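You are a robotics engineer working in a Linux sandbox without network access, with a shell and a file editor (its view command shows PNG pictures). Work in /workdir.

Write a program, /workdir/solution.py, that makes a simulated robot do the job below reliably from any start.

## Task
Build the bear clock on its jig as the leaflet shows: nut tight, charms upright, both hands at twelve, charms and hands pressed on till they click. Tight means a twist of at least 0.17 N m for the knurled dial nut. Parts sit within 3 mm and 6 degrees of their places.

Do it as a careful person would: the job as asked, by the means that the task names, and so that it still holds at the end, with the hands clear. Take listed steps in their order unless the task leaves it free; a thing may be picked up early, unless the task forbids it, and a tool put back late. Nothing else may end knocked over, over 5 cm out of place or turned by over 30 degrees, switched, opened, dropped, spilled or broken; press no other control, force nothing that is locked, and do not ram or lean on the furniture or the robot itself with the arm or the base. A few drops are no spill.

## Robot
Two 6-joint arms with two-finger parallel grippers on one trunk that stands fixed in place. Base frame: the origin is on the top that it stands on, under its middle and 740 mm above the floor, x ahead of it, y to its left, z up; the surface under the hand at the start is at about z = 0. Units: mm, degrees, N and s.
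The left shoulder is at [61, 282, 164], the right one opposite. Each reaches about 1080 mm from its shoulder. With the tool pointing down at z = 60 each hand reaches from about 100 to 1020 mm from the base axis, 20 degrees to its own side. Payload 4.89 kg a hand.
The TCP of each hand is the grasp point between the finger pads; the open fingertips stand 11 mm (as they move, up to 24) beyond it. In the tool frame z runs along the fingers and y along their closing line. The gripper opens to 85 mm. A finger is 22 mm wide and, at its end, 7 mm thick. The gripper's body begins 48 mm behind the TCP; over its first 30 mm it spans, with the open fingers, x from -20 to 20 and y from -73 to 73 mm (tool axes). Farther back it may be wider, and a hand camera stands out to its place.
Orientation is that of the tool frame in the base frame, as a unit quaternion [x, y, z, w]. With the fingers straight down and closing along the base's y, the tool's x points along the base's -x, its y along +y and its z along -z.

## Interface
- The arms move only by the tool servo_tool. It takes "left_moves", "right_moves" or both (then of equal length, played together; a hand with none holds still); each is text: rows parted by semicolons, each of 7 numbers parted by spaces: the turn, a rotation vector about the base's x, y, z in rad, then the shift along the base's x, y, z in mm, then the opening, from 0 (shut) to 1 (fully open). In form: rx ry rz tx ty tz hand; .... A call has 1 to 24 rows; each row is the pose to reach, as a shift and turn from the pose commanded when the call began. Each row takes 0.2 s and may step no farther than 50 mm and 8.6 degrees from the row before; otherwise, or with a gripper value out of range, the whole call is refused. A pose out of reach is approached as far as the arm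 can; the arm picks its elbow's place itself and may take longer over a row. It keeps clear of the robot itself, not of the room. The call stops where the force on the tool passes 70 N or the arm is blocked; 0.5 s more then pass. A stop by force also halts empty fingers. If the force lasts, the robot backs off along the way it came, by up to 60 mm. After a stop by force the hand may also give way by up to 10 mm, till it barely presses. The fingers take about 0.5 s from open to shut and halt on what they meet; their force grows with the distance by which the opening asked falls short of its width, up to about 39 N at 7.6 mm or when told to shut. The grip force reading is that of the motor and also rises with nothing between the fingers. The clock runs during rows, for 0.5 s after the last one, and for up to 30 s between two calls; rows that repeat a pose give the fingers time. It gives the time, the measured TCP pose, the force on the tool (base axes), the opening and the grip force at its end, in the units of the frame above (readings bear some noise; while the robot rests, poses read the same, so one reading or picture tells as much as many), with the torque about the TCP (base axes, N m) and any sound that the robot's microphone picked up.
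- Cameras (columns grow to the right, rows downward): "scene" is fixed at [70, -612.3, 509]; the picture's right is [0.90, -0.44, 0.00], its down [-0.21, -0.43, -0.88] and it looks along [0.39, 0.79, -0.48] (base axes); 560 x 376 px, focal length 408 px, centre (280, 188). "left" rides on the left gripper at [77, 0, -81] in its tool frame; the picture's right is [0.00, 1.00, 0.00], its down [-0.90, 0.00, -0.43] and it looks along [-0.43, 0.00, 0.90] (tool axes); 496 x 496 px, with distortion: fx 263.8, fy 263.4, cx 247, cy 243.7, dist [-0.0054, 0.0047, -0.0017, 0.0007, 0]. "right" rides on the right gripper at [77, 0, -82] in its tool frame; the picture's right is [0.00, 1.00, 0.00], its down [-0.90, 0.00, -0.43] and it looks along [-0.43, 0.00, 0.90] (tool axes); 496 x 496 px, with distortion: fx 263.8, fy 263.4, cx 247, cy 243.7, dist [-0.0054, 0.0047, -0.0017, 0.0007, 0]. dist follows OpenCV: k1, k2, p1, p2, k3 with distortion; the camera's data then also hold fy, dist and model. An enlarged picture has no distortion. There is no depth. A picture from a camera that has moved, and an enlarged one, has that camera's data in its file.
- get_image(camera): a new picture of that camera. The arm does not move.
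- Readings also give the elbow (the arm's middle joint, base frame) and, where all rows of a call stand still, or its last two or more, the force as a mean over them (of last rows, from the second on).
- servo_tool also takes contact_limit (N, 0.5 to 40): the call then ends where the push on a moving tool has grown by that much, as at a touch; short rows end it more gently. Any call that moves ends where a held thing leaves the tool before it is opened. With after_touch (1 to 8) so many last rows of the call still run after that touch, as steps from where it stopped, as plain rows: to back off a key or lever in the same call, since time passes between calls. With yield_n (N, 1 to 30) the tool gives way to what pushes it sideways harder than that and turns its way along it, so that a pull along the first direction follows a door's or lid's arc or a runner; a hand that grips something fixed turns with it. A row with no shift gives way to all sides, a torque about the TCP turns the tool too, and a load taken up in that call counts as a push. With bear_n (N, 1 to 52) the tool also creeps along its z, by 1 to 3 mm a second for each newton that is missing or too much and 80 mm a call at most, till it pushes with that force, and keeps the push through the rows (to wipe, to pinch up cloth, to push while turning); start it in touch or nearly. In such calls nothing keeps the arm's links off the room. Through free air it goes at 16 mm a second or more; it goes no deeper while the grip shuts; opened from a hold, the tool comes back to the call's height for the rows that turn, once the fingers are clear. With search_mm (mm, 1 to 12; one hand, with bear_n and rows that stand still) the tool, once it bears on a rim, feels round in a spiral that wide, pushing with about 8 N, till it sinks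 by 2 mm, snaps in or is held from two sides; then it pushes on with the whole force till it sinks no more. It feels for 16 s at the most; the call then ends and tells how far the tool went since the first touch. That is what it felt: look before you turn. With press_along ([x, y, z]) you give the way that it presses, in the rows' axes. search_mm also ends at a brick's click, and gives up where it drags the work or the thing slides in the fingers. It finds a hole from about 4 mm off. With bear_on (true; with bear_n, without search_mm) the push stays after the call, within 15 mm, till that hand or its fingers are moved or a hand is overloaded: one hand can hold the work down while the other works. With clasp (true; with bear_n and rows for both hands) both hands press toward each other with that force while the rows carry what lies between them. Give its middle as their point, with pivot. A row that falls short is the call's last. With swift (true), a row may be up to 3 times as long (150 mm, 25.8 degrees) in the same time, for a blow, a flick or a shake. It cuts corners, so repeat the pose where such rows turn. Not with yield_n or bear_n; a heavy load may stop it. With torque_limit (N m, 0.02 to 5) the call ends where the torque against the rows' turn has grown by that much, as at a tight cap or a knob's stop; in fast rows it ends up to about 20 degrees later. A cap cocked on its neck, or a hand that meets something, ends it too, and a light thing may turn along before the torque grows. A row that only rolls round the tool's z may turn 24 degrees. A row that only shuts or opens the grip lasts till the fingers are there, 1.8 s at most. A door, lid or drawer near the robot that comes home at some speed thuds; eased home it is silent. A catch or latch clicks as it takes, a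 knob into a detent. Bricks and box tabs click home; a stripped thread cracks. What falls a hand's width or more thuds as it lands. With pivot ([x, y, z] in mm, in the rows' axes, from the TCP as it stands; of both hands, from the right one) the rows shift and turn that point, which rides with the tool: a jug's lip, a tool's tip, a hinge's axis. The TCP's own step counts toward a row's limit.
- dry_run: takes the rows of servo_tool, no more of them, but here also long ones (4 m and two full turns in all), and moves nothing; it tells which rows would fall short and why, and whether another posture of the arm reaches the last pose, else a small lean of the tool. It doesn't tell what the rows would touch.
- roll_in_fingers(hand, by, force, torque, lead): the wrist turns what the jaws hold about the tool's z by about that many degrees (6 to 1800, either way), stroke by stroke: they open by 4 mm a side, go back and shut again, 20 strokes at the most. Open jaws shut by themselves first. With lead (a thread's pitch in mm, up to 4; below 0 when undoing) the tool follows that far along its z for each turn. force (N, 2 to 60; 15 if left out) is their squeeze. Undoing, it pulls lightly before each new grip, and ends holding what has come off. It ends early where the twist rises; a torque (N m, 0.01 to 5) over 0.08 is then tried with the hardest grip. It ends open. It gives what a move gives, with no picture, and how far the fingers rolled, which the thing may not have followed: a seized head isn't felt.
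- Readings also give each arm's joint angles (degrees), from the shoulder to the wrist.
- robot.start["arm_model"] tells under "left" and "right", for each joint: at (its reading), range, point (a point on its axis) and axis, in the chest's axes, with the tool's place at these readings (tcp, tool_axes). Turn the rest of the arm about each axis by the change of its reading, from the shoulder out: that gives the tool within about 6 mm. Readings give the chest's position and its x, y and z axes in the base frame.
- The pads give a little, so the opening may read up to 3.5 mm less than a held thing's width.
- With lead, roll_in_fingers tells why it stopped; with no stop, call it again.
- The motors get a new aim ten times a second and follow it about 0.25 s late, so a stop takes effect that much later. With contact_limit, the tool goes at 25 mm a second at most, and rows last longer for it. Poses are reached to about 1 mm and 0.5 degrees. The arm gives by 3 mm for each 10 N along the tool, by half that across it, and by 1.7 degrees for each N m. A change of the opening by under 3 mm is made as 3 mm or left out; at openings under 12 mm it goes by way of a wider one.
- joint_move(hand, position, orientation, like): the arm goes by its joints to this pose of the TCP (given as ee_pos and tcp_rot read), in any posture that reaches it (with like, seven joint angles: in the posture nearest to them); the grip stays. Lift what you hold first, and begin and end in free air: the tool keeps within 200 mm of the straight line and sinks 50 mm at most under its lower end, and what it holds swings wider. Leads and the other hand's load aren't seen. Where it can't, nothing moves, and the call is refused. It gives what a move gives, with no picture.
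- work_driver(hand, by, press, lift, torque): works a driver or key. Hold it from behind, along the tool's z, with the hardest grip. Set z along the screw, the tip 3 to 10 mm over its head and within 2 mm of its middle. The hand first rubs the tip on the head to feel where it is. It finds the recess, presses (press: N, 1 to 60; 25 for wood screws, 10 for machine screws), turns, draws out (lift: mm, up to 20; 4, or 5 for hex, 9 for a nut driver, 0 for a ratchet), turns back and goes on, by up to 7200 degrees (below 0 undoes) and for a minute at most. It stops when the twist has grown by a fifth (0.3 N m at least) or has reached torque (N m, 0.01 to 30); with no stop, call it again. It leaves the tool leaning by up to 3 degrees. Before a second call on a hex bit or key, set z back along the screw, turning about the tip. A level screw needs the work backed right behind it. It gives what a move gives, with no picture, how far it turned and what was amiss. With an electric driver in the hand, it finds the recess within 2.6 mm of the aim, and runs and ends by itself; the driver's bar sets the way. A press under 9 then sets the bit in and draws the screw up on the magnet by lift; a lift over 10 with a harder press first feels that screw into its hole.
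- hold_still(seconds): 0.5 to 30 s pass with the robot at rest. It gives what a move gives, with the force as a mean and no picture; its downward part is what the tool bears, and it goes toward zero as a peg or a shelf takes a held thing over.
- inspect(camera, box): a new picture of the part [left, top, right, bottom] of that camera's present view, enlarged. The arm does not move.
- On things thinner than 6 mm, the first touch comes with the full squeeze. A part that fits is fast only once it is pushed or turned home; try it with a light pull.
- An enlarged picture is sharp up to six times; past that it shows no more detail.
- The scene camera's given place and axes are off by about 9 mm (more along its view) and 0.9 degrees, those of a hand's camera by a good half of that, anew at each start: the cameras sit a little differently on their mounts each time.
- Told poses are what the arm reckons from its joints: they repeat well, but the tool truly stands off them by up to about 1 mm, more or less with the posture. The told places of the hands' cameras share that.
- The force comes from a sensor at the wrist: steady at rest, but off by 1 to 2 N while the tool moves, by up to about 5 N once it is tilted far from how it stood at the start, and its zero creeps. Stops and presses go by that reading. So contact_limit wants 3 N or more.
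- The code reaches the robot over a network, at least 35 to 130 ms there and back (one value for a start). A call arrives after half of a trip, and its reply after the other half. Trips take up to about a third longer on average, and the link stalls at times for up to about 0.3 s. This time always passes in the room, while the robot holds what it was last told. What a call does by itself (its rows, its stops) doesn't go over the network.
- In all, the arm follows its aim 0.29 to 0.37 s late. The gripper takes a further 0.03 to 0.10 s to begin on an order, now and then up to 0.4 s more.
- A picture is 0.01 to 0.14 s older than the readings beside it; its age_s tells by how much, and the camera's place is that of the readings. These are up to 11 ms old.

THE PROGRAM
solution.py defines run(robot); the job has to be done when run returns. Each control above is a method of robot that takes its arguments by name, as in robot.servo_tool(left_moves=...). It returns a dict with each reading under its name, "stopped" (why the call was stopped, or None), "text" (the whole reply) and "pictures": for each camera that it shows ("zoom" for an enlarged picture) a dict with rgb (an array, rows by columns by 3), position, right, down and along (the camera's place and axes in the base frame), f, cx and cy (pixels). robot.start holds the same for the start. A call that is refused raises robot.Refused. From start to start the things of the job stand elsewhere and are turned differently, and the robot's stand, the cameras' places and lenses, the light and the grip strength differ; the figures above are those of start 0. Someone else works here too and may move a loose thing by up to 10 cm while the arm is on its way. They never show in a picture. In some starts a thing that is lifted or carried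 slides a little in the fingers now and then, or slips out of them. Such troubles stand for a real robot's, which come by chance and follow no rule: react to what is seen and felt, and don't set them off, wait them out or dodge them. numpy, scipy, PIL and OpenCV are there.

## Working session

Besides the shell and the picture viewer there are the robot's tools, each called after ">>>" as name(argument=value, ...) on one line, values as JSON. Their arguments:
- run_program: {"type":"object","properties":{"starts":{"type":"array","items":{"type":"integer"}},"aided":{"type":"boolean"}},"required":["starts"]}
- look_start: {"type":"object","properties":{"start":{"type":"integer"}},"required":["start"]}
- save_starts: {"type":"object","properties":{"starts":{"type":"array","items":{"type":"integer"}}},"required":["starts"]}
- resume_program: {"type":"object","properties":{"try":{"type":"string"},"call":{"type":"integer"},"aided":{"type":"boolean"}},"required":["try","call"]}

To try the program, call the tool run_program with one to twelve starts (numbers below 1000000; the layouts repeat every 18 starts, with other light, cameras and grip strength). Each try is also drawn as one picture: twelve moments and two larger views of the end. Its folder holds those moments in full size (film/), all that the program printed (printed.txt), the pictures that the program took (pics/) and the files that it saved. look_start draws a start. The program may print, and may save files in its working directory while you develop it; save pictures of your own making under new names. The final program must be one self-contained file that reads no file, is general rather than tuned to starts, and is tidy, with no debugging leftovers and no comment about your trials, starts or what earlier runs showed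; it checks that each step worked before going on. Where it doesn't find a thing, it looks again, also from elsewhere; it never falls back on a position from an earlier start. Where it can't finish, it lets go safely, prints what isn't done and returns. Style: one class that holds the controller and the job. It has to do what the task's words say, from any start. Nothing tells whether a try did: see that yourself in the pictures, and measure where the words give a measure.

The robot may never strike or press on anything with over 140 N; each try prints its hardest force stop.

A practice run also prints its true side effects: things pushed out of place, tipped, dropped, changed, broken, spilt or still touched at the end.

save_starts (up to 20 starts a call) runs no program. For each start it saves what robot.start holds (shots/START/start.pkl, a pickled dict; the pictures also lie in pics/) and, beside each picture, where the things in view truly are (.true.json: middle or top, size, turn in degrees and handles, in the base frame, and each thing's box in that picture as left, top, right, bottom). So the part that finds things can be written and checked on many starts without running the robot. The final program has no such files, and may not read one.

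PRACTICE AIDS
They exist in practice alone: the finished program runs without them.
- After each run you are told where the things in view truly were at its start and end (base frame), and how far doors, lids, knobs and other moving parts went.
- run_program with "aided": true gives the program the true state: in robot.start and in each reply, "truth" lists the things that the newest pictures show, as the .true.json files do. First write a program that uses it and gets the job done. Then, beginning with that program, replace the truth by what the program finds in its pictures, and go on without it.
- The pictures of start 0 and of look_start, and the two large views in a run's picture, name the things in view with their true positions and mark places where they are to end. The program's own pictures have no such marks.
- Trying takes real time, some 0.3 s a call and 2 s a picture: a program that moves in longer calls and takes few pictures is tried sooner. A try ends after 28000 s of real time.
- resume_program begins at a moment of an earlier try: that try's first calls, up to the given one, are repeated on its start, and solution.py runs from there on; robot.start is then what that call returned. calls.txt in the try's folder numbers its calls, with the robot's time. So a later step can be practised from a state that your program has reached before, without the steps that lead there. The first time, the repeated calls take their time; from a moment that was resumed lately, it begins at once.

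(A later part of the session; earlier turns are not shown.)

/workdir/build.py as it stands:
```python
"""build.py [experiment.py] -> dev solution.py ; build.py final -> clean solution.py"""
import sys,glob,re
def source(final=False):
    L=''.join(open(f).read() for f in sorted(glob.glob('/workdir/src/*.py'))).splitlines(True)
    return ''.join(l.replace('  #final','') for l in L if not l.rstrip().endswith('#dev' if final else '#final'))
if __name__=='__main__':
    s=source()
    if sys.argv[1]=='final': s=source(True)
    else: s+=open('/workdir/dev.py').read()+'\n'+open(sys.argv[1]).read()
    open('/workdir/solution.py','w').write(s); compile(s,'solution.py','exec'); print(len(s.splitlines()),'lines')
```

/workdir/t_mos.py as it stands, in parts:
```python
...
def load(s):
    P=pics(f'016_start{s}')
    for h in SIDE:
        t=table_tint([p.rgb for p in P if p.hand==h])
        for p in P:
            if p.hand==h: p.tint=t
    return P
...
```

View /workdir/tmp/end.png

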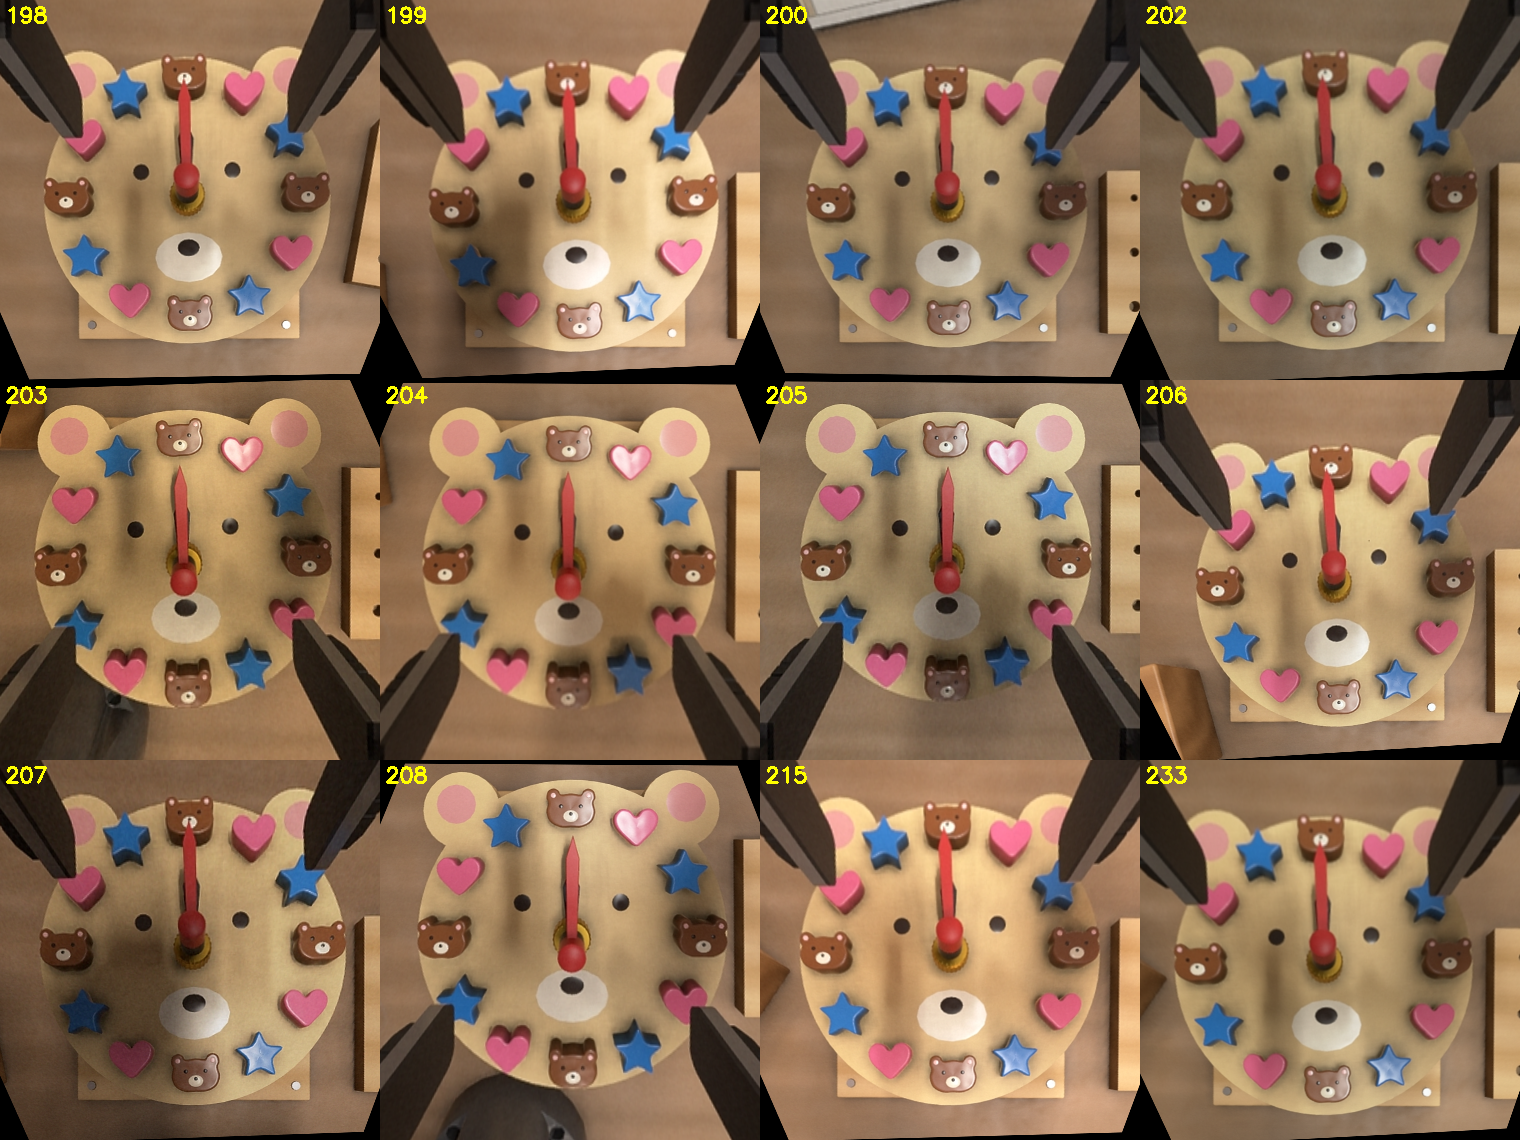

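```bash
cd /workdir && awk '$1>=305 && $1<=332' runs/066_start203/log.txt | cut -c1-170; echo; awk '$1>=722 && $1<=750' runs/066_start205/log.txt | cut -c1-170; sed -n 1,196p src/h_fit.py
```

```text
 308  648.5 held 0.91 0.91 [-1.77  0.93  1.25] [-0.    0.   -1.01]
 309  648.5 base 0.95 (255.7 310.4 71.7 yaw -86.9 tilt 0.1)
 315  659.6 pushed 22 [2.38 0.79 2.28] [] True
 316  663.3 pushed 32 [ 1.08  0.19 -1.92] [] True
 320  667.3 base 0.96 (255.6 310.5 71.6 yaw -87.1 tilt 0.1)
 321  667.3 seated bear 0.82 (0.1 0.0 1.4 yaw 2.3 tilt 0.0)
 321  667.3 PRESS ON
 324  675.5 pushed 38 [ 0.83 -0.42  0.72] ['snap'] True
 329  680.2 base 0.97 (255.5 310.4 71.6 yaw -87.1 tilt 0.1)
 330  680.2 seated bear 0.9 (-0.1 0.0 0.2 yaw 2.3 tilt 0.0)
 330  680.2 ===== bear at 3

 725 1281.0 held 0.92 0.92 [-0.42 -0.4   1.17] [-0.   -0.   -1.48]
 726 1281.0 base 0.96 (255.6 710.6 71.4 yaw -88.6 tilt 0.0)
 732 1291.1 pushed 22 [-0.23  0.28  3.55] [] True
 733 1294.3 pushed 32 [ 0.27  0.18 -2.85] [] True
 737 1298.0 base 0.96 (255.8 710.5 71.5 yaw -89.1 tilt 0.0)
 738 1298.0 seated star 0.8 (-0.1 -0.1 1.7 yaw -1.6 tilt 0.0)
 738 1298.0 PRESS ON
 741 1305.5 pushed 38 [-0.43  1.11  0.14] ['snap'] True
 746 1310.1 base 0.97 (255.1 711.2 71.4 yaw -89.7 tilt 0.0)
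 747 1310.1 seated star 0.75 (0.0 -0.0 0.5 yaw -1.7 tilt 0.0)
 747 1310.1 ===== star at 11

    # ------------------------------------------------------------------------ fitting small parts

    def seat_of(self, kind, offset):
        return (self.jig if kind == "movement" else self.dial) @ offset

    def sight_seat(self, hand, kind, offset, hiding):
        """Measures a seat from where the hand is, by the jig or the dial; the part itself is at hiding."""
        seat = self.seat_of(kind, offset)
        picture = self.photograph(hand, seat[:3, 3], 340)
        for name, pose in [(kind, hiding)] + [(name, self.dial @ place) for name, place in self.mounted]:
            picture.robot[cv2.dilate(silhouette(picture, KINDS[name].layers, pose), np.ones((5, 5), np.uint8)) > 0] = 1
        edges = printed(JIG_EDGES if kind == "movement" else DIAL_EDGES)
        base, agreement, _ = fit_pose([picture], seat @ inverse(offset), edges, [5, 4, 3, 2, 1.5, 1, 0.7],
                                      slack=[3, 3, 1, 0.1, 0.1, 3])
        self.note("base", agreement, _show(base))  #dev
        if agreement < 0.4:
            return seat
        if kind != "movement":
            self.dial = planar(*base[:2, 3], DIAL_TOP, yaw_of(base))
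        return base @ offset

    def hold_over(self, hand, kind, offset, held):
        """Carries a part over its seat and measures both.

        Returns how the part is held, and the tool's pose with the part seated, which is None
        where the part sits too badly in the fingers.
        """
        above = shift(z=ENTRY[kind] + 24) @ self.seat_of(kind, offset) @ inverse(held)
        measured = self.measure_held(hand, kind, held) if self.travel(hand, above) and self.holding(hand) else None
        if measured is None:
            return held, None
        seat = self.sight_seat(hand, kind, offset, self.tool(hand) @ measured)
        if KINDS[kind].period == 1:
            measured = measured @ turn("z", yaw_of(inverse(self.tool(hand) @ measured) @ seat))
        seated = seat @ inverse(measured)
        upright = tilt_of(seated @ DOWN) < (5 if kind == "nut" else 25)
        return measured, seated if upright and self.can_seat(hand, kind, seated, self.width(hand), -1.5) else None

    def bring(self, kind, offset):
        """Fetches a part to above its seat. Returns the hand, how it is held and the tool's pose with it seated."""
        for _ in range(12):
            seat = self.seat_of(kind, offset)
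            hand, grip, straight = self.take(self.locate(kind), seat)
            if hand is None:
                continue
            if kind == "movement":
                self.room["movement"] = []
            held = inverse(grip.pose)
            held, seated = self.hold_over(hand, kind, offset, held) if straight else (held, None)
            if seated is not None:
                return hand, held, seated
            self.put_aside(hand, kind, held, seat)
        raise RuntimeError("the %s cannot be brought to its place" % kind)

    def put_aside(self, hand, kind, held, seat):
        """Puts the held part down for a better grip, or looks for it if it is gone."""
        if self.holding(hand):
            measured = self.measure_held(hand, kind, held)
            self.set_down(hand, kind, held if measured is None else measured, seat)
        else:
            self.recover(hand, kind, self.tool(hand)[:3, 3])

    def clicked(self):
        return self.heard.rfind("snap") > self.heard.rfind("pop")

    def push(self, hand, seated, force, depth):
        """Pushes down, at most by a depth past a pose, till the force is felt. Returns how far the tool is short."""
        goal = shift(z=-depth) @ seated
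        self.slide(hand, goal, step=max(1.0, apart(self.tool(hand), goal)[0] / 21), contact_limit=force)
        self.note("pushed", force, (self.tool(hand) - seated)[:3, 3], self.heard.split(), self.state["stopped"] is not None)  #dev
        return self.tool(hand)[2, 3] - seated[2, 3]

    def insert(self, hand, kind, seated, feel):
        """Lowers the held part into its seat; with feel, it feels round for the way in. Returns how far it is short.

        A clock hand is only threaded on: once it has clicked, it cannot be set straight.
        """
        above = shift(z=ENTRY[kind] + 3) @ seated
        self.heard = ""
        if self.slide(hand, above, step=5, contact_limit=6) and self.tool(hand)[2, 3] > above[2, 3] + 3:
            self.note("SEAT BLOCKED", (self.tool(hand) - seated)[:3, 3])  #dev
            return np.inf
        self.settle(hand, above)
        if not self.holding(hand):
            return np.inf
        force, depth = (22, 10) if kind in CHARMS else (7, 5)
        if kind in POINTERS:
            seated, depth, feel = shift(z=2) @ seated, 1, True
        short = self.push(hand, seated, force, depth)
        if feel and short > 2.5 and not self.clicked() and self.holding(hand):
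            self.follow(hand, [self.tool(hand)] * 2, bear_n=force, search_mm=3, press_along=[0, 0, -1])
            short = self.tool(hand)[2, 3] - seated[2, 3]
            self.note("SEARCHED", (self.tool(hand) - seated)[:3, 3], self.heard.split())  #dev
        if kind in CHARMS and short < 4.5 and not self.clicked():
            short = self.push(hand, seated, 32, 14)
        return 0.0 if self.clicked() else short

    def place(self, kind, offset):
        """Seats a part and lets go. Returns the hand and how it held the part, None if that did not go in."""
        hand, held, seated = self.bring(kind, offset)
        for attempt in range(3):
            short = self.insert(hand, kind, seated, attempt > 0)
            upside_down = kind == "nut" and short < -3
            if short < 2.5 and not upside_down:
                self.let_go(hand, 6)
                self.slide(hand, shift(z=STANDOFF) @ self.tool(hand), step=12)
                return hand, held
            self.slide(hand, shift(z=ENTRY[kind] + 24) @ seated, step=10)
            held, seated = (held @ NUT_FLIP, None) if upside_down else self.hold_over(hand, kind, offset, held)
            if seated is None or short == np.inf:
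                break
        self.put_aside(hand, kind, held, self.seat_of(kind, offset))
        return hand, None

    def inspect_seat(self, hand, kind, offset):
        """From above a seat: its pose and that of the part in it, or None. A charm that leans counts as proud."""
        model = KINDS[kind]
        seat = self.sight_seat(hand, kind, offset, self.seat_of(kind, offset))
        picture = self.photograph(hand, apply(seat, model.centre), model.length[1] + 30)
        best = None, 0.4
        for yaw in sorted(range(-63, 64, 7), key=abs)[:None if kind in POINTERS else 9]:
            if best[1] < 0.65:
                found = fit_part([picture], kind, seat @ turn("z", yaw), (0.15, 0.15, 2, 0.05, 0.05, 6))
                best = max(best, found, key=lambda one: one[1])
        self.note("seated", kind, best[1], best[0] is not None and _show(inverse(seat) @ best[0]))  #dev
        if (best[0] is None and kind in CHARMS
                and membership(picture, kind)[silhouette(picture, model.layers, seat) > 0].mean() > 0.4):
            return seat, seat @ shift(z=ENTRY[kind])
        return seat, best[0]

    def hover(self, kind, seat):
        """Goes to above a seated part for its best grip. Returns the hand, how it would hold the part and how wide."""
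        part = Record(kind=kind, pose=seat, pictures=[], relayed=True)
        hand, grip, _ = self.approach(part, takewhile(lambda choice: choice[2], self.grip_choices(part, seat)))
        return (hand, inverse(grip.pose), grip.width) if hand else None

    def turn_home(self, hand, pose, seat, held, width):
        """Takes a seated part again and turns it upright."""
        start = planar(*seat[:2, 3], pose[2, 3], yaw_of(pose)) @ inverse(held)
        self.opening[hand] = width + 6
        self.slide(hand, start @ shift(z=-STANDOFF), rest=3)
        if self.close_on(hand, start, width):
            self.slide(hand, planar(*seat[:2, 3], pose[2, 3], yaw_of(seat)) @ inverse(held), rest=2)
            self.let_go(hand, 6)
            self.slide(hand, shift(z=STANDOFF) @ self.tool(hand), step=12)

    def press_on(self, hand, kind, seat):
        """Presses on the top of a part with the fingertips. Returns by how much the top stood proud.

        The fingers open before they rise, since under the load they may have shut on the spindle.
        """
        above, opening = self.tool(hand), self.opening[hand]
        height = KINDS[kind].layers[0][2] + 0.5 + fingertip(0)
        touching = planar(*apply(seat, [0, 0, height]), yaw_of(above @ DOWN)) @ DOWN
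        self.set_opening(hand, 8 if kind == "hour hand" else 6)
        self.slide(hand, shift(z=12) @ touching, rest=1)
        self.settle(hand, shift(z=12) @ touching, 0.7)
        proud = self.push(hand, touching, 38, 15)
        give = 0 if self.state["stopped"] else proud + 15
        self.slide(hand, shift(z=give + 2) @ self.tool(hand))
        self.set_opening(hand, opening)
        self.slide(hand, above, step=12)
        return proud

    def retouch(self, kind, offset, hand, held, width):
        """Turns and presses a seated part till a picture shows that it sits right. Tells whether it does.

        Each turn goes past upright by what the turns before it have lost in the fingers.
        """
        overshoot, presses, proud = 0.0, 0, 0.0
        for attempt in range(12):
            if kind in POINTERS:
                self.set_opening(hand, FULL_OPENING)
            seat, pose = self.inspect_seat(hand, kind, offset)
            if pose is None and not self.clicked():
                return False
            error = np.eye(4) if pose is None else inverse(seat) @ pose
            wrong = wrap(yaw_of(error), KINDS[kind].period)
            if abs(wrong) > 10 and attempt > 0 and kind in CHARMS and not self.clicked():
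                break
            if abs(wrong) > min(5, (2 if kind in POINTERS and not self.clicked() else 3.5) + attempt / 3):
                self.note("TURN HOME")  #dev
                if kind in CHARMS and overshoot == 0:
                    hand, held, width = self.hover(kind, seat) or (hand, held, width)
                overshoot = np.clip(overshoot + 0.8 * wrong, -15, 15) if overshoot * wrong > 0 else np.sign(wrong)
                self.turn_home(hand, pose, seat @ turn("z", -overshoot), held, width)
            elif kind in CLICKING and not self.clicked() and (presses < 2 or error[2, 3] > 0.8 or proud > 4):
                if presses == 4:
                    break
                self.note("PRESS ON")  #dev
                presses, proud = presses + 1, self.press_on(hand, kind, seat)
            else:
                return True
        return False
```

```bash
cd /workdir && cat > t_fs2.py <<'E'
import sys,pickle,glob,numpy as np,collections
n=collections.Counter(); tot=collections.Counter()
for d in sorted(glob.glob('runs/05[4-9]_*')+glob.glob('runs/06*_*')):
    try: R=pickle.load(open(d+'/rec.pkl','rb'))
    except Exception: continue
    for i,(name,k,rep) in enumerate(R['calls'],1):
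        if isinstance(rep,dict):
            key=(name,k.get('contact_limit'))
            tot[key]+=1
            if rep.get('stopped') and 'passed its limit' in str(rep['stopped']):
                n[key]+=1; print(d,i,key,rep['stopped'][:70])
print({k:(v,tot[k]) for k,v in n.items()})
E
python3 t_fs2.py; grep -n "def slide" -A22 src/d_motion.py; grep -n "def follow" -A32 src/d_motion.py
```

```text
runs/055_start125 261 ('servo_tool', None) stopped in row 2 (left hand): the force on the tool passed its limit a
runs/066_start203 316 ('servo_tool', 32) stopped in row 16 (left hand): the force on the tool passed its limit 
runs/066_start205 733 ('servo_tool', 32) stopped in row 14 (left hand): the force on the tool passed its limit 
runs/066_start205 741 ('servo_tool', 38) stopped in row 22 (left hand): the force on the tool passed its limit 
{('servo_tool', None): (1, 21842), ('servo_tool', 32): (2, 38), ('servo_tool', 38): (1, 119)}
165:    def slide(self, hand, goal, step=30.0, rest=0, **options):
166-        """Moves the tool along a straight line."""
167-        return self.follow(hand, line_between(self.tool(hand), goal, step, 6) + [goal] * rest, **options)
168-
169-    def settle(self, hand, goal, tolerance=0.35):
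170-        """Corrects the tool's pose till it is at the goal or bears on something."""
171-        for _ in range(4):
172-            distance, angle = apart(self.tool(hand), goal)
173-            if (distance < tolerance and angle < 0.4) or np.linalg.norm(self.state[hand + "_ft_force"]) > 12:
174-                break
175-            self.slide(hand, goal, rest=1)
176-
177-    def set_opening(self, hand, opening):
178-        self.opening[hand] = min(opening, FULL_OPENING)
179-        self.follow(hand, [self.tool(hand)] * 2)
180-
181-    def move_joints(self, hand, goal, ignore=(), pace=1.0):
182-        """Takes a clear way to a posture and tells whether the arm got there."""
183-        path = self.route(hand, goal, ignore)
184-        if path is None:
185-            self.note("no route", hand, goal)  #dev
186-            return False
187-        poses, self.trail[hand] = [], (path[-2::-1] + self.trail[hand])[:20]
152:    def follow(self, hand, poses, **options):
153-        """Sends tool poses as rows. Returns why the arm stopped early, or None."""
154-        while poses:
155-            poses = line_between(self.tool(hand), poses[0], 48, 8.3) + poses[1:]
156-            sent, poses = poses[:ROWS], poses[ROWS:]
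157-            reply = self.command("servo_tool", **self.rows(hand, sent), **options)
158-            if reply["stopped"]:
159-                return reply["stopped"]
160-            distance, angle = apart(self.tool(hand), sent[-1])
161-            if distance > 15 or angle > 5:
162-                return "fell short"
163-        return None
164-
165-    def slide(self, hand, goal, step=30.0, rest=0, **options):
166-        """Moves the tool along a straight line."""
167-        return self.follow(hand, line_between(self.tool(hand), goal, step, 6) + [goal] * rest, **options)
168-
169-    def settle(self, hand, goal, tolerance=0.35):
170-        """Corrects the tool's pose till it is at the goal or bears on something."""
171-        for _ in range(4):
172-            distance, angle = apart(self.tool(hand), goal)
173-            if (distance < tolerance and angle < 0.4) or np.linalg.norm(self.state[hand + "_ft_force"]) > 12:
174-                break
175-            self.slide(hand, goal, rest=1)
176-
177-    def set_opening(self, hand, opening):
178-        self.opening[hand] = min(opening, FULL_OPENING)
179-        self.follow(hand, [self.tool(hand)] * 2)
180-
181-    def move_joints(self, hand, goal, ignore=(), pace=1.0):
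182-        """Takes a clear way to a posture and tells whether the arm got there."""
183-        path = self.route(hand, goal, ignore)
184-        if path is None:
```

```bash
cd /workdir && python3 build.py final && rm -rf tmp/src_067 && cp -r src tmp/src_067 && cp solution.py tmp/final_067.py && diff tmp/final_060.py solution.py; echo ---; grep -nE "#dev|#final|self\.note\(|_pk|open\(|truth|_show|import " solution.py; grep -c "^class " solution.py; awk 'length>120' solution.py | wc -l; python3 -m pyflakes solution.py 2>&1 | head; python3 -c "import ast;ast.parse(open('solution.py').read())"
```

```text
2150 lines
1235c1235,1236
<         self.gather_hints(pictures)
---
>         gap = self.jig[:3, 3] + 135 * unit((SHOULDER[self.main] - self.jig[:3, 3]) * [1, 1, 0])
>         self.gather_hints(pictures + self.look_round(self.main, gap, 360, 420, [25]))
1566c1567,1568
<         good = (below.min(0) > np.clip(below[0] - 2, 0, 16)) & (merit[-1] > merit[0] - 1)
---
>         good = below.min(0) > np.clip(below[0] - 2, 0, 16)
>         good &= merit[-1] > (merit[0] + merit[-1, good].max(initial=merit[0, 0])) / 2 - 1
2049c2051
<             for hint in [hint for hint in self.hints[kind] if 1 < hint.votes and self.hemmed_in(hint.place)]:
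---
>             for hint in [hint for hint in self.hints[kind] if self.hemmed_in(hint.place)]:
---
6:from functools import partial
7:from itertools import product, takewhile
8:from types import SimpleNamespace as Record
10:import cv2
11:import numpy as np
12:from scipy.spatial.transform import Rotation
1
0
python3.13: No module named pyflakes
```

>>> run_program(starts=[209,210,211,212,213,214,216,219,220,221,224,251])

```text
start 209: the program ran to its end; ended at 1212 s after 688 calls; force stops 0; side effects: none; picture: runs/067_start209/film.png
truly, at the start (base frame, mm): clock movement middle [517.0, 313.0, 27.0], turned -115.0 degrees; bear dial middle [391.0, 641.0, 65.0], turned -101.0 degrees; knurled dial nut middle [477.0, 93.0, 5.0], turned 119.0 degrees; pegged bear middle [309.0, 233.0, 10.0], turned -32.0 degrees; pegged bear middle [228.0, 171.0, 16.0], turned 35.0 degrees; pegged bear middle [44.0, 110.0, 9.0], turned 124.0 degrees; pegged heart middle [474.0, 143.0, 9.0], turned -100.0 degrees; pegged heart middle [83.0, 212.0, 9.0], turned -51.0 degrees; pegged heart middle [527.0, 45.0, 9.0], turned -1.0 degrees; pegged heart middle [285.0, 114.0, 16.0], turned 163.0 degrees; pegged star middle [433.0, 342.0, 9.0], turned 38.0 degrees; pegged star middle [418.0, 172.0, 9.0], turned 128.0 degrees; pegged star middle [174.0, -95.0, 9.0], turned 93.0 degrees; pegged star middle [405.0, 97.0, 9.0], turned 107.0 degrees; hour hand middle [462.0, 17.0, 5.0], turned -78.0 degrees; minute hand middle [341.0, -115.0, 6.0], turned -43.0 degrees
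truly, at the end (base frame, mm): clock movement middle [316.0, 360.0, 73.0], turned -89.0 degrees; bear dial middle [308.0, 360.0, 67.0], turned -88.0 degrees; knurled dial nut middle [305.0, 360.0, 76.0], turned 7.0 degrees; pegged bear middle [392.0, 363.0, 73.0], turned -87.0 degrees; pegged bear middle [309.0, 274.0, 73.0], turned -89.0 degrees; pegged bear middle [220.0, 358.0, 73.0], turned -89.0 degrees; pegged bear middle [304.0, 446.0, 73.0], turned -89.0 degrees; pegged heart middle [229.0, 401.0, 73.0], turned -88.0 degrees; pegged heart middle [264.0, 284.0, 73.0], turned -90.0 degrees; pegged heart middle [345.0, 436.0, 73.0], turned -88.0 degrees; pegged heart middle [380.0, 319.0, 73.0], turned -90.0 degrees; pegged star middle [352.0, 287.0, 73.0], turned -88.0 degrees; pegged star middle [232.0, 317.0, 73.0], turned -17.0 degrees; pegged star middle [379.0, 407.0, 73.0], turned -17.0 degrees; pegged star middle [260.0, 435.0, 73.0], turned -17.0 degrees; hour hand middle [326.0, 361.0, 87.0], turned -88.0 degrees
The clock is built.

start 210: the program ran to its end; ended at 1263 s after 723 calls; force stops 0; side effects: none; picture: runs/067_start210/film.png
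truly, at the start (base frame, mm): clock movement middle [488.0, 357.0, 27.0], turned -62.0 degrees; bear dial middle [313.0, 624.0, 65.0], turned -59.0 degrees; knurled dial nut middle [519.0, 176.0, 5.0], turned -1.0 degrees; pegged bear middle [84.0, 201.0, 9.0], turned 77.0 degrees; pegged bear middle [230.0, 113.0, 16.0], turned -85.0 degrees; pegged bear middle [191.0, 10.0, 10.0], turned 103.0 degrees; pegged bear middle [230.0, -77.0, 9.0], turned -86.0 degrees; pegged heart middle [398.0, 92.0, 9.0], turned -59.0 degrees; pegged heart middle [442.0, 274.0, 9.0], turned 52.0 degrees; pegged heart middle [242.0, 227.0, 9.0], turned -68.0 degrees; pegged star middle [116.0, 264.0, 9.0], turned 85.0 degrees; pegged star middle [490.0, 76.0, 9.0], turned -35.0 degrees; pegged star middle [445.0, 160.0, 9.0], turned 175.0 degrees; pegged star middle [165.0, 73.0, 9.0], turned -142.0 degrees; hour hand middle [424.0, 28.0, 5.0], turned -89.0 degrees; minute hand middle [477.0, -82.0, 6.0], turned -42.0 degrees
truly, at the end (base frame, mm): clock movement middle [316.0, 360.0, 73.0], turned -89.0 degrees; bear dial middle [308.0, 360.0, 67.0], turned -88.0 degrees; knurled dial nut middle [305.0, 360.0, 76.0], turned -129.0 degrees; pegged bear middle [392.0, 363.0, 73.0], turned -87.0 degrees; pegged bear middle [303.0, 446.0, 73.0], turned -88.0 degrees; pegged bear middle [220.0, 356.0, 73.0], turned -87.0 degrees; pegged heart middle [264.0, 283.0, 73.0], turned -86.0 degrees; pegged heart middle [228.0, 400.0, 73.0], turned -88.0 degrees; pegged heart middle [380.0, 320.0, 73.0], turned -87.0 degrees; pegged heart middle [344.0, 436.0, 73.0], turned -85.0 degrees; pegged star middle [233.0, 315.0, 73.0], turned -16.0 degrees; pegged star middle [259.0, 431.0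, 73.0], turned -159.0 degrees; pegged star middle [350.0, 288.0, 73.0], turned 56.0 degrees; pegged star middle [376.0, 405.0, 73.0], turned 128.0 degrees; hour hand middle [326.0, 361.0, 87.0], turned -87.0 degrees; minute hand middle [335.0, 361.0, 99.0], turned -88.0 degrees
The clock is built.

start 211: the program ran to its end; ended at 1780 s after 1022 calls; force stops 0; side effects: none; picture: runs/067_start211/film.png
truly, at the start (base frame, mm): clock movement middle [494.0, 425.0, 27.0], turned 66.0 degrees; bear dial middle [304.0, 652.0, 65.0], turned -109.0 degrees; knurled dial nut middle [405.0, 101.0, 5.0], turned -127.0 degrees; pegged bear middle [133.0, 276.0, 9.0], turned -157.0 degrees; pegged bear middle [76.0, 221.0, 9.0], turned 55.0 degrees; pegged bear middle [192.0, 37.0, 10.0], turned 114.0 degrees; pegged bear middle [276.0, -92.0, 9.0], turned -156.0 degrees; pegged heart middle [124.0, 4.0, 9.0], turned 149.0 degrees; pegged heart middle [179.0, 283.0, 9.0], turned 24.0 degrees; pegged heart middle [527.0, 176.0, 9.0], turned 48.0 degrees; pegged heart middle [363.0, 210.0, 8.0], turned 93.0 degrees; pegged star middle [151.0, 199.0, 9.0], turned -163.0 degrees; pegged star middle [499.0, 95.0, 9.0], turned 72.0 degrees; pegged star middle [419.0, 240.0, 9.0], turned -158.0 degrees; pegged star middle [438.0, 186.0, 9.0], turned -171.0 degrees; hour hand middle [427.0, -8.0, 5.0], turned -115.0 degrees
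truly, at the end (base frame, mm): clock movement middle [316.0, 359.0, 73.0], turned -90.0 degrees; bear dial middle [308.0, 359.0, 67.0], turned -89.0 degrees; knurled dial nut middle [305.0, 359.0, 76.0], turned 122.0 degrees; pegged bear middle [309.0, 273.0, 73.0], turned -90.0 degrees; pegged bear middle [393.0, 361.0, 73.0], turned -90.0 degrees; pegged bear middle [221.0, 357.0, 73.0], turned -90.0 degrees; pegged bear middle [305.0, 445.0, 73.0], turned -89.0 degrees; pegged heart middle [346.0, 434.0, 73.0], turned -87.0 degrees; pegged heart middle [229.0, 400.0, 73.0], turned -87.0 degrees; pegged heart middle [380.0, 318.0, 73.0], turned -88.0 degrees; pegged star middle [231.0, 315.0, 73.0], turned 56.0 degrees; pegged star middle [379.0, 405.0, 73.0], turned -17.0 degrees; pegged star middle [349.0, 286.0, 73.0], turned 55.0 degrees; pegged star middle [259.0, 433.0, 73.0], turned 56.0 degrees; hour hand middle [326.0, 359.0, 87.0], turned -90.0 degrees; minute hand middle [336.0, 360.0, 99.0], turned -89.0 degrees
The clock is built.

start 212: the program ran to its end; ended at 1262 s after 726 calls; force stops 0; side effects: none; picture: runs/067_start212/film.png
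truly, at the start (base frame, mm): clock movement middle [568.0, -173.0, 27.0], turned -172.0 degrees; knurled dial nut middle [537.0, 56.0, 5.0], turned -95.0 degrees; pegged bear middle [80.0, 185.0, 9.0], turned 124.0 degrees; pegged bear middle [139.0, 133.0, 9.0], turned 100.0 degrees; pegged bear middle [230.0, -43.0, 16.0], turned -97.0 degrees; pegged bear middle [147.0, -119.0, 9.0], turned -114.0 degrees; pegged heart middle [179.0, -204.0, 9.0], turned 51.0 degrees; pegged heart middle [466.0, 88.0, 9.0], turned -178.0 degrees; pegged star middle [272.0, -139.0, 9.0], turned -109.0 degrees; pegged star middle [482.0, 220.0, 9.0], turned 55.0 degrees; pegged star middle [413.0, 81.0, 9.0], turned 70.0 degrees; pegged star middle [131.0, -8.0, 9.0], turned 93.0 degrees; hour hand middle [554.0, -48.0, 5.0], turned -91.0 degrees; minute hand middle [459.0, -118.0, 6.0], turned -56.0 degrees; leaflet middle [675.0, 341.0, 133.0], turned -101.0 degrees; thumb nut middle [435.0, -280.0, 7.0], turned -90.0 degrees
truly, at the end (base frame, mm): bear dial middle [308.0, 260.0, 67.0], turned -88.0 degrees; knurled dial nut middle [305.0, 260.0, 76.0], turned 156.0 degrees; pegged bear middle [392.0, 263.0, 73.0], turned -87.0 degrees; pegged bear middle [303.0, 346.0, 73.0], turned -88.0 degrees; pegged bear middle [220.0, 257.0, 73.0], turned -88.0 degrees; pegged heart middle [380.0, 219.0, 73.0], turned -87.0 degrees; pegged heart middle [228.0, 300.0, 73.0], turned -88.0 degrees; pegged heart middle [345.0, 336.0, 73.0], turned -87.0 degrees; pegged heart middle [264.0, 184.0, 73.0], turned -89.0 degrees; pegged star middle [377.0, 304.0, 73.0], turned 126.0 degrees; pegged star middle [352.0, 187.0, 73.0], turned -89.0 degrees; pegged star middle [233.0, 216.0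, 73.0], turned -16.0 degrees; pegged star middle [260.0, 334.0, 73.0], turned -17.0 degrees; hour hand middle [326.0, 261.0, 87.0], turned -88.0 degrees; minute hand middle [335.0, 261.0, 99.0], turned -87.0 degrees
The clock is built.

start 213: the program ran to its end; ended at 1341 s after 740 calls; force stops 0; side effects: none; picture: runs/067_start213/film.png
truly, at the start (base frame, mm): clock movement middle [453.0, 411.0, 27.0], turned -16.0 degrees; bear dial middle [212.0, 562.0, 65.0], turned -107.0 degrees; knurled dial nut middle [416.0, 151.0, 5.0], turned -62.0 degrees; pegged bear middle [78.0, 211.0, 9.0], turned -81.0 degrees; pegged bear middle [180.0, 63.0, 16.0], turned -85.0 degrees; pegged bear middle [180.0, 7.0, 16.0], turned -97.0 degrees; pegged bear middle [163.0, -124.0, 9.0], turned 24.0 degrees; pegged heart middle [237.0, 177.0, 9.0], turned 58.0 degrees; pegged heart middle [423.0, 286.0, 9.0], turned -23.0 degrees; pegged heart middle [25.0, 208.0, 9.0], turned 91.0 degrees; pegged star middle [309.0, -139.0, 9.0], turned -12.0 degrees; pegged star middle [380.0, 85.0, 9.0], turned -83.0 degrees; pegged star middle [536.0, 103.0, 9.0], turned 105.0 degrees; pegged star middle [434.0, 97.0, 9.0], turned -85.0 degrees; hour hand middle [483.0, 6.0, 5.0], turned -82.0 degrees; leaflet middle [649.0, -560.0, 133.0], turned -90.0 degrees
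truly, at the end (base frame, mm): clock movement middle [266.0, 310.0, 73.0], turned -89.0 degrees; bear dial middle [258.0, 310.0, 67.0], turned -88.0 degrees; knurled dial nut middle [255.0, 310.0, 76.0], turned -161.0 degrees; pegged bear middle [342.0, 313.0, 73.0], turned -89.0 degrees; pegged bear middle [259.0, 224.0, 73.0], turned -88.0 degrees; pegged bear middle [170.0, 308.0, 73.0], turned -89.0 degrees; pegged bear middle [254.0, 396.0, 73.0], turned -87.0 degrees; pegged heart middle [295.0, 386.0, 73.0], turned -90.0 degrees; pegged heart middle [330.0, 269.0, 73.0], turned -89.0 degrees; pegged heart middle [213.0, 235.0, 73.0], turned -89.0 degrees; pegged heart middle [179.0, 351.0, 73.0], turned -90.0 degrees; pegged star middle [329.0, 354.0, 73.0], turned -161.0 degrees; pegged star middle [299.0, 236.0, 73.0], turned 128.0 degrees; pegged star middle [210.0, 385.0, 73.0], turned -16.0 degrees; pegged star middle [180.0, 264.0, 73.0], turned 127.0 degrees; hour hand middle [276.0, 311.0, 87.0], turned -88.0 degrees
The clock is built.

start 214: the program ran to its end; ended at 1305 s after 804 calls; force stops 0; side effects: none; picture: runs/067_start214/film.png
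truly, at the start (base frame, mm): clock movement middle [434.0, 63.0, 27.0], turned 160.0 degrees; bear dial middle [405.0, 558.0, 65.0], turned -84.0 degrees; knurled dial nut middle [568.0, 72.0, 5.0], turned -51.0 degrees; pegged bear middle [230.0, 69.0, 16.0], turned -90.0 degrees; pegged bear middle [230.0, 13.0, 16.0], turned -85.0 degrees; pegged bear middle [230.0, -43.0, 16.0], turned -97.0 degrees; pegged bear middle [347.0, -206.0, 9.0], turned 75.0 degrees; pegged heart middle [242.0, -192.0, 9.0], turned 158.0 degrees; pegged heart middle [336.0, 129.0, 9.0], turned -171.0 degrees; pegged heart middle [496.0, 180.0, 9.0], turned -116.0 degrees; pegged heart middle [266.0, 135.0, 9.0], turned -150.0 degrees; pegged star middle [470.0, -186.0, 9.0], turned 36.0 degrees; pegged star middle [524.0, 301.0, 9.0], turned -86.0 degrees; pegged star middle [511.0, 31.0, 9.0], turned -112.0 degrees; pegged star middle [185.0, 132.0, 9.0], turned -102.0 degrees; hour hand middle [580.0, 9.0, 5.0], turned -64.0 degrees
truly, at the end (base frame, mm): bear dial middle [308.0, 260.0, 67.0], turned -89.0 degrees; knurled dial nut middle [305.0, 260.0, 76.0], turned -168.0 degrees; pegged bear middle [308.0, 174.0, 73.0], turned -89.0 degrees; pegged bear middle [220.0, 258.0, 73.0], turned -89.0 degrees; pegged bear middle [304.0, 346.0, 73.0], turned -88.0 degrees; pegged bear middle [392.0, 262.0, 73.0], turned -88.0 degrees; pegged heart middle [345.0, 336.0, 73.0], turned -89.0 degrees; pegged heart middle [263.0, 185.0, 73.0], turned -89.0 degrees; pegged heart middle [228.0, 301.0, 73.0], turned -88.0 degrees; pegged heart middle [379.0, 219.0, 73.0], turned -89.0 degrees; pegged star middle [380.0, 305.0, 73.0], turned -88.0 degrees; pegged star middle [230.0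, 214.0, 73.0], turned 129.0 degrees; pegged star middle [259.0, 333.0, 73.0], turned 127.0 degrees; pegged star middle [348.0, 188.0, 73.0], turned 56.0 degrees; hour hand middle [326.0, 261.0, 87.0], turned -88.0 degrees; minute hand middle [335.0, 260.0, 99.0], turned -90.0 degrees
The clock is built.

start 216: the program ran to its end; ended at 1330 s after 772 calls; force stops 0; side effects: none; picture: runs/067_start216/film.png
truly, at the start (base frame, mm): clock movement middle [503.0, 72.0, 27.0], turned -174.0 degrees; bear dial middle [260.0, 584.0, 65.0], turned -55.0 degrees; knurled dial nut middle [498.0, -44.0, 5.0], turned 157.0 degrees; pegged bear middle [317.0, 94.0, 10.0], turned 116.0 degrees; pegged bear middle [265.0, 8.0, 16.0], turned -95.0 degrees; pegged bear middle [255.0, -47.0, 16.0], turned -107.0 degrees; pegged bear middle [245.0, -102.0, 16.0], turned -94.0 degrees; pegged heart middle [173.0, -59.0, 9.0], turned -31.0 degrees; pegged heart middle [546.0, 238.0, 9.0], turned 2.0 degrees; pegged heart middle [508.0, 159.0, 9.0], turned 92.0 degrees; pegged star middle [274.0, -219.0, 9.0], turned -91.0 degrees; pegged star middle [436.0, 261.0, 9.0], turned 62.0 degrees; pegged star middle [178.0, 59.0, 9.0], turned 38.0 degrees; pegged star middle [324.0, -203.0, 9.0], turned -162.0 degrees; hour hand middle [641.0, -64.0, 5.0], turned -159.0 degrees; minute hand middle [469.0, -145.0, 6.0], turned -171.0 degrees
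truly, at the end (base frame, mm): bear dial middle [308.0, 260.0, 67.0], turned -90.0 degrees; knurled dial nut middle [305.0, 260.0, 76.0], turned 45.0 degrees; pegged bear middle [392.0, 260.0, 73.0], turned -90.0 degrees; pegged bear middle [306.0, 346.0, 73.0], turned -89.0 degrees; pegged bear middle [220.0, 259.0, 73.0], turned -90.0 degrees; pegged bear middle [306.0, 174.0, 73.0], turned -90.0 degrees; pegged heart middle [347.0, 334.0, 73.0], turned -91.0 degrees; pegged heart middle [261.0, 185.0, 73.0], turned -91.0 degrees; pegged heart middle [229.0, 303.0, 73.0], turned -90.0 degrees; pegged heart middle [379.0, 217.0, 73.0], turned -91.0 degrees; pegged star middle [380.0, 302.0, 73.0], turned -162.0 degrees; pegged star middle [349.0, 187.0, 73.0], turned -19.0 degrees; pegged star middle [232.0, 217.0, 73.0], turned -89.0 degrees; pegged star middle [260.0, 335.0, 73.0], turned 52.0 degrees; hour hand middle [326.0, 260.0, 87.0], turned -89.0 degrees; minute hand middle [335.0, 260.0, 99.0], turned -89.0 degrees
The clock is built.

start 219: the program ran to its end; ended at 1234 s after 746 calls; force stops 0; side effects: none; picture: runs/067_start219/film.png
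truly, at the start (base frame, mm): clock movement middle [582.0, -278.0, 27.0], turned 148.0 degrees; bear dial middle [496.0, 447.0, 5.0], turned 141.0 degrees; knurled dial nut middle [433.0, -30.0, 5.0], turned -98.0 degrees; pegged bear middle [96.0, 96.0, 9.0], turned -20.0 degrees; pegged bear middle [233.0, -104.0, 16.0], turned -84.0 degrees; pegged bear middle [235.0, -160.0, 16.0], turned -95.0 degrees; pegged bear middle [240.0, -253.0, 10.0], turned -4.0 degrees; pegged heart middle [93.0, -37.0, 9.0], turned -152.0 degrees; pegged heart middle [426.0, 148.0, 8.0], turned 31.0 degrees; pegged heart middle [500.0, 217.0, 9.0], turned -42.0 degrees; pegged heart middle [322.0, -259.0, 9.0], turned -142.0 degrees; pegged star middle [469.0, 50.0, 9.0], turned -84.0 degrees; pegged star middle [555.0, -68.0, 9.0], turned -32.0 degrees; pegged star middle [127.0, -124.0, 9.0], turned 130.0 degrees; pegged star middle [265.0, -6.0, 8.0], turned 36.0 degrees; hour hand middle [490.0, -53.0, 5.0], turned 38.0 degrees
truly, at the end (base frame, mm): clock movement middle [316.0, 160.0, 73.0], turned -90.0 degrees; bear dial middle [308.0, 160.0, 67.0], turned -89.0 degrees; knurled dial nut middle [305.0, 160.0, 76.0], turned 145.0 degrees; pegged bear middle [392.0, 161.0, 73.0], turned -89.0 degrees; pegged bear middle [307.0, 74.0, 73.0], turned -90.0 degrees; pegged bear middle [220.0, 159.0, 73.0], turned -89.0 degrees; pegged bear middle [305.0, 246.0, 73.0], turned -89.0 degrees; pegged heart middle [346.0, 235.0, 73.0], turned -89.0 degrees; pegged heart middle [379.0, 118.0, 73.0], turned -90.0 degrees; pegged heart middle [262.0, 85.0, 73.0], turned -89.0 degrees; pegged heart middle [229.0, 202.0, 73.0], turned -89.0 degrees; pegged star middle [229.0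, 115.0, 73.0], turned 126.0 degrees; pegged star middle [379.0, 203.0, 73.0], turned -161.0 degrees; pegged star middle [261.0, 236.0, 73.0], turned -17.0 degrees; pegged star middle [350.0, 86.0, 73.0], turned -89.0 degrees; hour hand middle [326.0, 160.0, 87.0], turned -89.0 degrees
The clock is built.

start 220: the program ran to its end; ended at 1453 s after 876 calls; force stops 0; side effects: none; picture: runs/067_start220/film.png
truly, at the start (base frame, mm): clock movement middle [537.0, 124.0, 27.0], turned 107.0 degrees; bear dial middle [232.0, 639.0, 65.0], turned -90.0 degrees; knurled dial nut middle [424.0, 83.0, 5.0], turned 0.0 degrees; pegged bear middle [77.0, 179.0, 9.0], turned -16.0 degrees; pegged bear middle [133.0, 198.0, 9.0], turned -60.0 degrees; pegged bear middle [230.0, 57.0, 16.0], turned -97.0 degrees; pegged bear middle [108.0, 11.0, 9.0], turned -104.0 degrees; pegged heart middle [65.0, 70.0, 9.0], turned 157.0 degrees; pegged heart middle [316.0, 211.0, 9.0], turned -4.0 degrees; pegged heart middle [125.0, 84.0, 9.0], turned 138.0 degrees; pegged heart middle [234.0, -86.0, 9.0], turned 43.0 degrees; pegged star middle [454.0, 162.0, 9.0], turned -88.0 degrees; pegged star middle [495.0, 247.0, 9.0], turned 132.0 degrees; pegged star middle [175.0, 343.0, 8.0], turned 45.0 degrees; pegged star middle [261.0, 208.0, 10.0], turned -147.0 degrees; hour hand middle [441.0, 41.0, 5.0], turned -80.0 degrees
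truly, at the end (base frame, mm): clock movement middle [316.0, 360.0, 73.0], turned -89.0 degrees; bear dial middle [309.0, 360.0, 67.0], turned -90.0 degrees; knurled dial nut middle [305.0, 360.0, 76.0], turned -113.0 degrees; pegged bear middle [307.0, 274.0, 73.0], turned -90.0 degrees; pegged bear middle [393.0, 360.0, 73.0], turned -90.0 degrees; pegged bear middle [221.0, 360.0, 73.0], turned -90.0 degrees; pegged bear middle [307.0, 446.0, 73.0], turned -90.0 degrees; pegged heart middle [230.0, 403.0, 73.0], turned -89.0 degrees; pegged heart middle [379.0, 317.0, 73.0], turned -91.0 degrees; pegged heart middle [262.0, 286.0, 73.0], turned -90.0 degrees; pegged heart middle [348.0, 435.0, 73.0], turned -90.0 degrees; pegged star middle [380.0, 404.0, 73.0], turned -18.0 degrees; pegged star middle [263.0, 436.0, 73.0], turned -18.0 degrees; pegged star middle [349.0, 284.0, 73.0], turned -161.0 degrees; pegged star middle [231.0, 316.0, 73.0], turned -161.0 degrees; hour hand middle [326.0, 360.0, 87.0], turned -90.0 degrees
The clock is built.

start 221: the program ran to its end; ended at 1462 s after 857 calls; force stops 0; side effects: none; picture: runs/067_start221/film.png
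truly, at the start (base frame, mm): clock movement middle [476.0, 118.0, 27.0], turned 98.0 degrees; bear dial middle [382.0, 505.0, 65.0], turned -89.0 degrees; knurled dial nut middle [399.0, 107.0, 5.0], turned 174.0 degrees; pegged bear middle [141.0, 95.0, 9.0], turned 94.0 degrees; pegged bear middle [89.0, 50.0, 9.0], turned 56.0 degrees; pegged bear middle [180.0, 7.0, 16.0], turned -97.0 degrees; pegged bear middle [101.0, -66.0, 9.0], turned 74.0 degrees; pegged heart middle [274.0, -150.0, 9.0], turned 94.0 degrees; pegged heart middle [381.0, 250.0, 8.0], turned 22.0 degrees; pegged heart middle [406.0, 190.0, 9.0], turned -177.0 degrees; pegged heart middle [374.0, 60.0, 9.0], turned -3.0 degrees; pegged star middle [227.0, 490.0, 9.0], turned 73.0 degrees; pegged star middle [396.0, 369.0, 9.0], turned 11.0 degrees; pegged star middle [74.0, -121.0, 9.0], turned -153.0 degrees; pegged star middle [59.0, 232.0, 9.0], turned -22.0 degrees; hour hand middle [378.0, -22.0, 5.0], turned -81.0 degrees
truly, at the end (base frame, mm): bear dial middle [259.0, 309.0, 67.0], turned -89.0 degrees; knurled dial nut middle [256.0, 309.0, 76.0], turned 57.0 degrees; pegged bear middle [343.0, 311.0, 73.0], turned -89.0 degrees; pegged bear middle [259.0, 223.0, 73.0], turned -88.0 degrees; pegged bear middle [171.0, 308.0, 73.0], turned -88.0 degrees; pegged bear middle [255.0, 395.0, 73.0], turned -88.0 degrees; pegged heart middle [297.0, 385.0, 73.0], turned -88.0 degrees; pegged heart middle [331.0, 268.0, 73.0], turned -89.0 degrees; pegged heart middle [214.0, 234.0, 73.0], turned -89.0 degrees; pegged heart middle [180.0, 351.0, 73.0], turned -89.0 degrees; pegged star middle [302.0, 236.0, 73.0], turned -90.0 degrees; pegged star middle [183.0, 263.0, 73.0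], turned -160.0 degrees; pegged star middle [328.0, 355.0, 73.0], turned 56.0 degrees; pegged star middle [212.0, 381.0, 73.0], turned -161.0 degrees; hour hand middle [277.0, 310.0, 87.0], turned -87.0 degrees; minute hand middle [286.0, 309.0, 99.0], turned -90.0 degrees
The clock is built.

start 224: the program ran to its end; ended at 1383 s after 819 calls; force stops 0; side effects: none; picture: runs/067_start224/film.png
truly, at the start (base frame, mm): clock movement middle [450.0, 169.0, 27.0], turned -87.0 degrees; bear dial middle [277.0, 615.0, 46.0], turned -83.0 degrees; knurled dial nut middle [476.0, 82.0, 5.0], turned -106.0 degrees; pegged bear middle [170.0, 197.0, 9.0], turned -14.0 degrees; pegged bear middle [153.0, -24.0, 9.0], turned -13.0 degrees; pegged heart middle [302.0, 237.0, 8.0], turned 37.0 degrees; pegged heart middle [435.0, 329.0, 9.0], turned 2.0 degrees; pegged heart middle [86.0, -42.0, 9.0], turned -85.0 degrees; pegged heart middle [421.0, 78.0, 9.0], turned -19.0 degrees; pegged star middle [540.0, 139.0, 9.0], turned 94.0 degrees; pegged star middle [537.0, 33.0, 9.0], turned 122.0 degrees; pegged star middle [500.0, 312.0, 9.0], turned -151.0 degrees; pegged star middle [359.0, 217.0, 9.0], turned 47.0 degrees; hour hand middle [451.0, 23.0, 5.0], turned -79.0 degrees; minute hand middle [392.0, -71.0, 6.0], turned -66.0 degrees; leaflet middle [698.0, 355.0, 133.0], turned -91.0 degrees
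truly, at the end (base frame, mm): clock movement middle [316.0, 360.0, 73.0], turned -89.0 degrees; bear dial middle [308.0, 360.0, 67.0], turned -89.0 degrees; knurled dial nut middle [305.0, 360.0, 76.0], turned 133.0 degrees; pegged bear middle [393.0, 361.0, 73.0], turned -88.0 degrees; pegged bear middle [308.0, 274.0, 73.0], turned -89.0 degrees; pegged bear middle [221.0, 359.0, 73.0], turned -89.0 degrees; pegged bear middle [305.0, 446.0, 73.0], turned -89.0 degrees; pegged heart middle [380.0, 318.0, 73.0], turned -86.0 degrees; pegged heart middle [263.0, 285.0, 73.0], turned -90.0 degrees; pegged heart middle [346.0, 435.0, 73.0], turned -88.0 degrees; pegged heart middle [229.0, 402.0, 73.0], turned -88.0 degrees; pegged star middle [263.0, 434.0, 73.0], turned -88.0 degrees; pegged star middle [380.0, 406.0, 73.0], turned -20.0 degrees; pegged star middle [230.0, 317.0, 73.0], turned 56.0 degrees; pegged star middle [350.0, 285.0, 73.0], turned -161.0 degrees; hour hand middle [326.0, 360.0, 87.0], turned -90.0 degrees
The clock is built.

start 251: the program ran to its end; ended at 1552 s after 902 calls; force stops 0; side effects: none; picture: runs/067_start251/film.png
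truly, at the start (base frame, mm): clock movement middle [480.0, 359.0, 27.0], turned -103.0 degrees; bear dial middle [306.0, 594.0, 65.0], turned -124.0 degrees; knurled dial nut middle [521.0, 132.0, 5.0], turned -49.0 degrees; pegged bear middle [340.0, 228.0, 9.0], turned 57.0 degrees; pegged bear middle [230.0, 113.0, 16.0], turned -85.0 degrees; pegged bear middle [102.0, 213.0, 9.0], turned -107.0 degrees; pegged bear middle [230.0, 1.0, 16.0], turned -84.0 degrees; pegged heart middle [554.0, -19.0, 9.0], turned -100.0 degrees; pegged heart middle [284.0, 113.0, 16.0], turned -84.0 degrees; pegged heart middle [186.0, 334.0, 10.0], turned 36.0 degrees; pegged heart middle [261.0, 204.0, 10.0], turned 75.0 degrees; pegged star middle [273.0, -84.0, 9.0], turned -63.0 degrees; pegged star middle [431.0, 257.0, 12.0], turned -25.0 degrees; pegged star middle [514.0, 46.0, 9.0], turned -9.0 degrees; pegged star middle [115.0, 138.0, 9.0], turned -146.0 degrees; hour hand middle [436.0, 127.0, 5.0], turned -116.0 degrees
truly, at the end (base frame, mm): clock movement middle [316.0, 360.0, 73.0], turned -90.0 degrees; bear dial middle [308.0, 359.0, 67.0], turned -89.0 degrees; knurled dial nut middle [305.0, 360.0, 76.0], turned -155.0 degrees; pegged bear middle [392.0, 360.0, 73.0], turned -90.0 degrees; pegged bear middle [305.0, 445.0, 73.0], turned -89.0 degrees; pegged bear middle [307.0, 273.0, 73.0], turned -89.0 degrees; pegged bear middle [220.0, 359.0, 73.0], turned -89.0 degrees; pegged heart middle [346.0, 434.0, 73.0], turned -91.0 degrees; pegged heart middle [229.0, 402.0, 73.0], turned -89.0 degrees; pegged heart middle [379.0, 317.0, 73.0], turned -91.0 degrees; pegged heart middle [262.0, 285.0, 73.0], turned -91.0 degrees; pegged star middle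 [379.0, 402.0, 73.0], turned -162.0 degrees; pegged star middle [347.0, 284.0, 73.0], turned 127.0 degrees; pegged star middle [231.0, 314.0, 73.0], turned -161.0 degrees; pegged star middle [260.0, 433.0, 73.0], turned 127.0 degrees; hour hand middle [326.0, 360.0, 87.0], turned -90.0 degrees
The clock is built.
```

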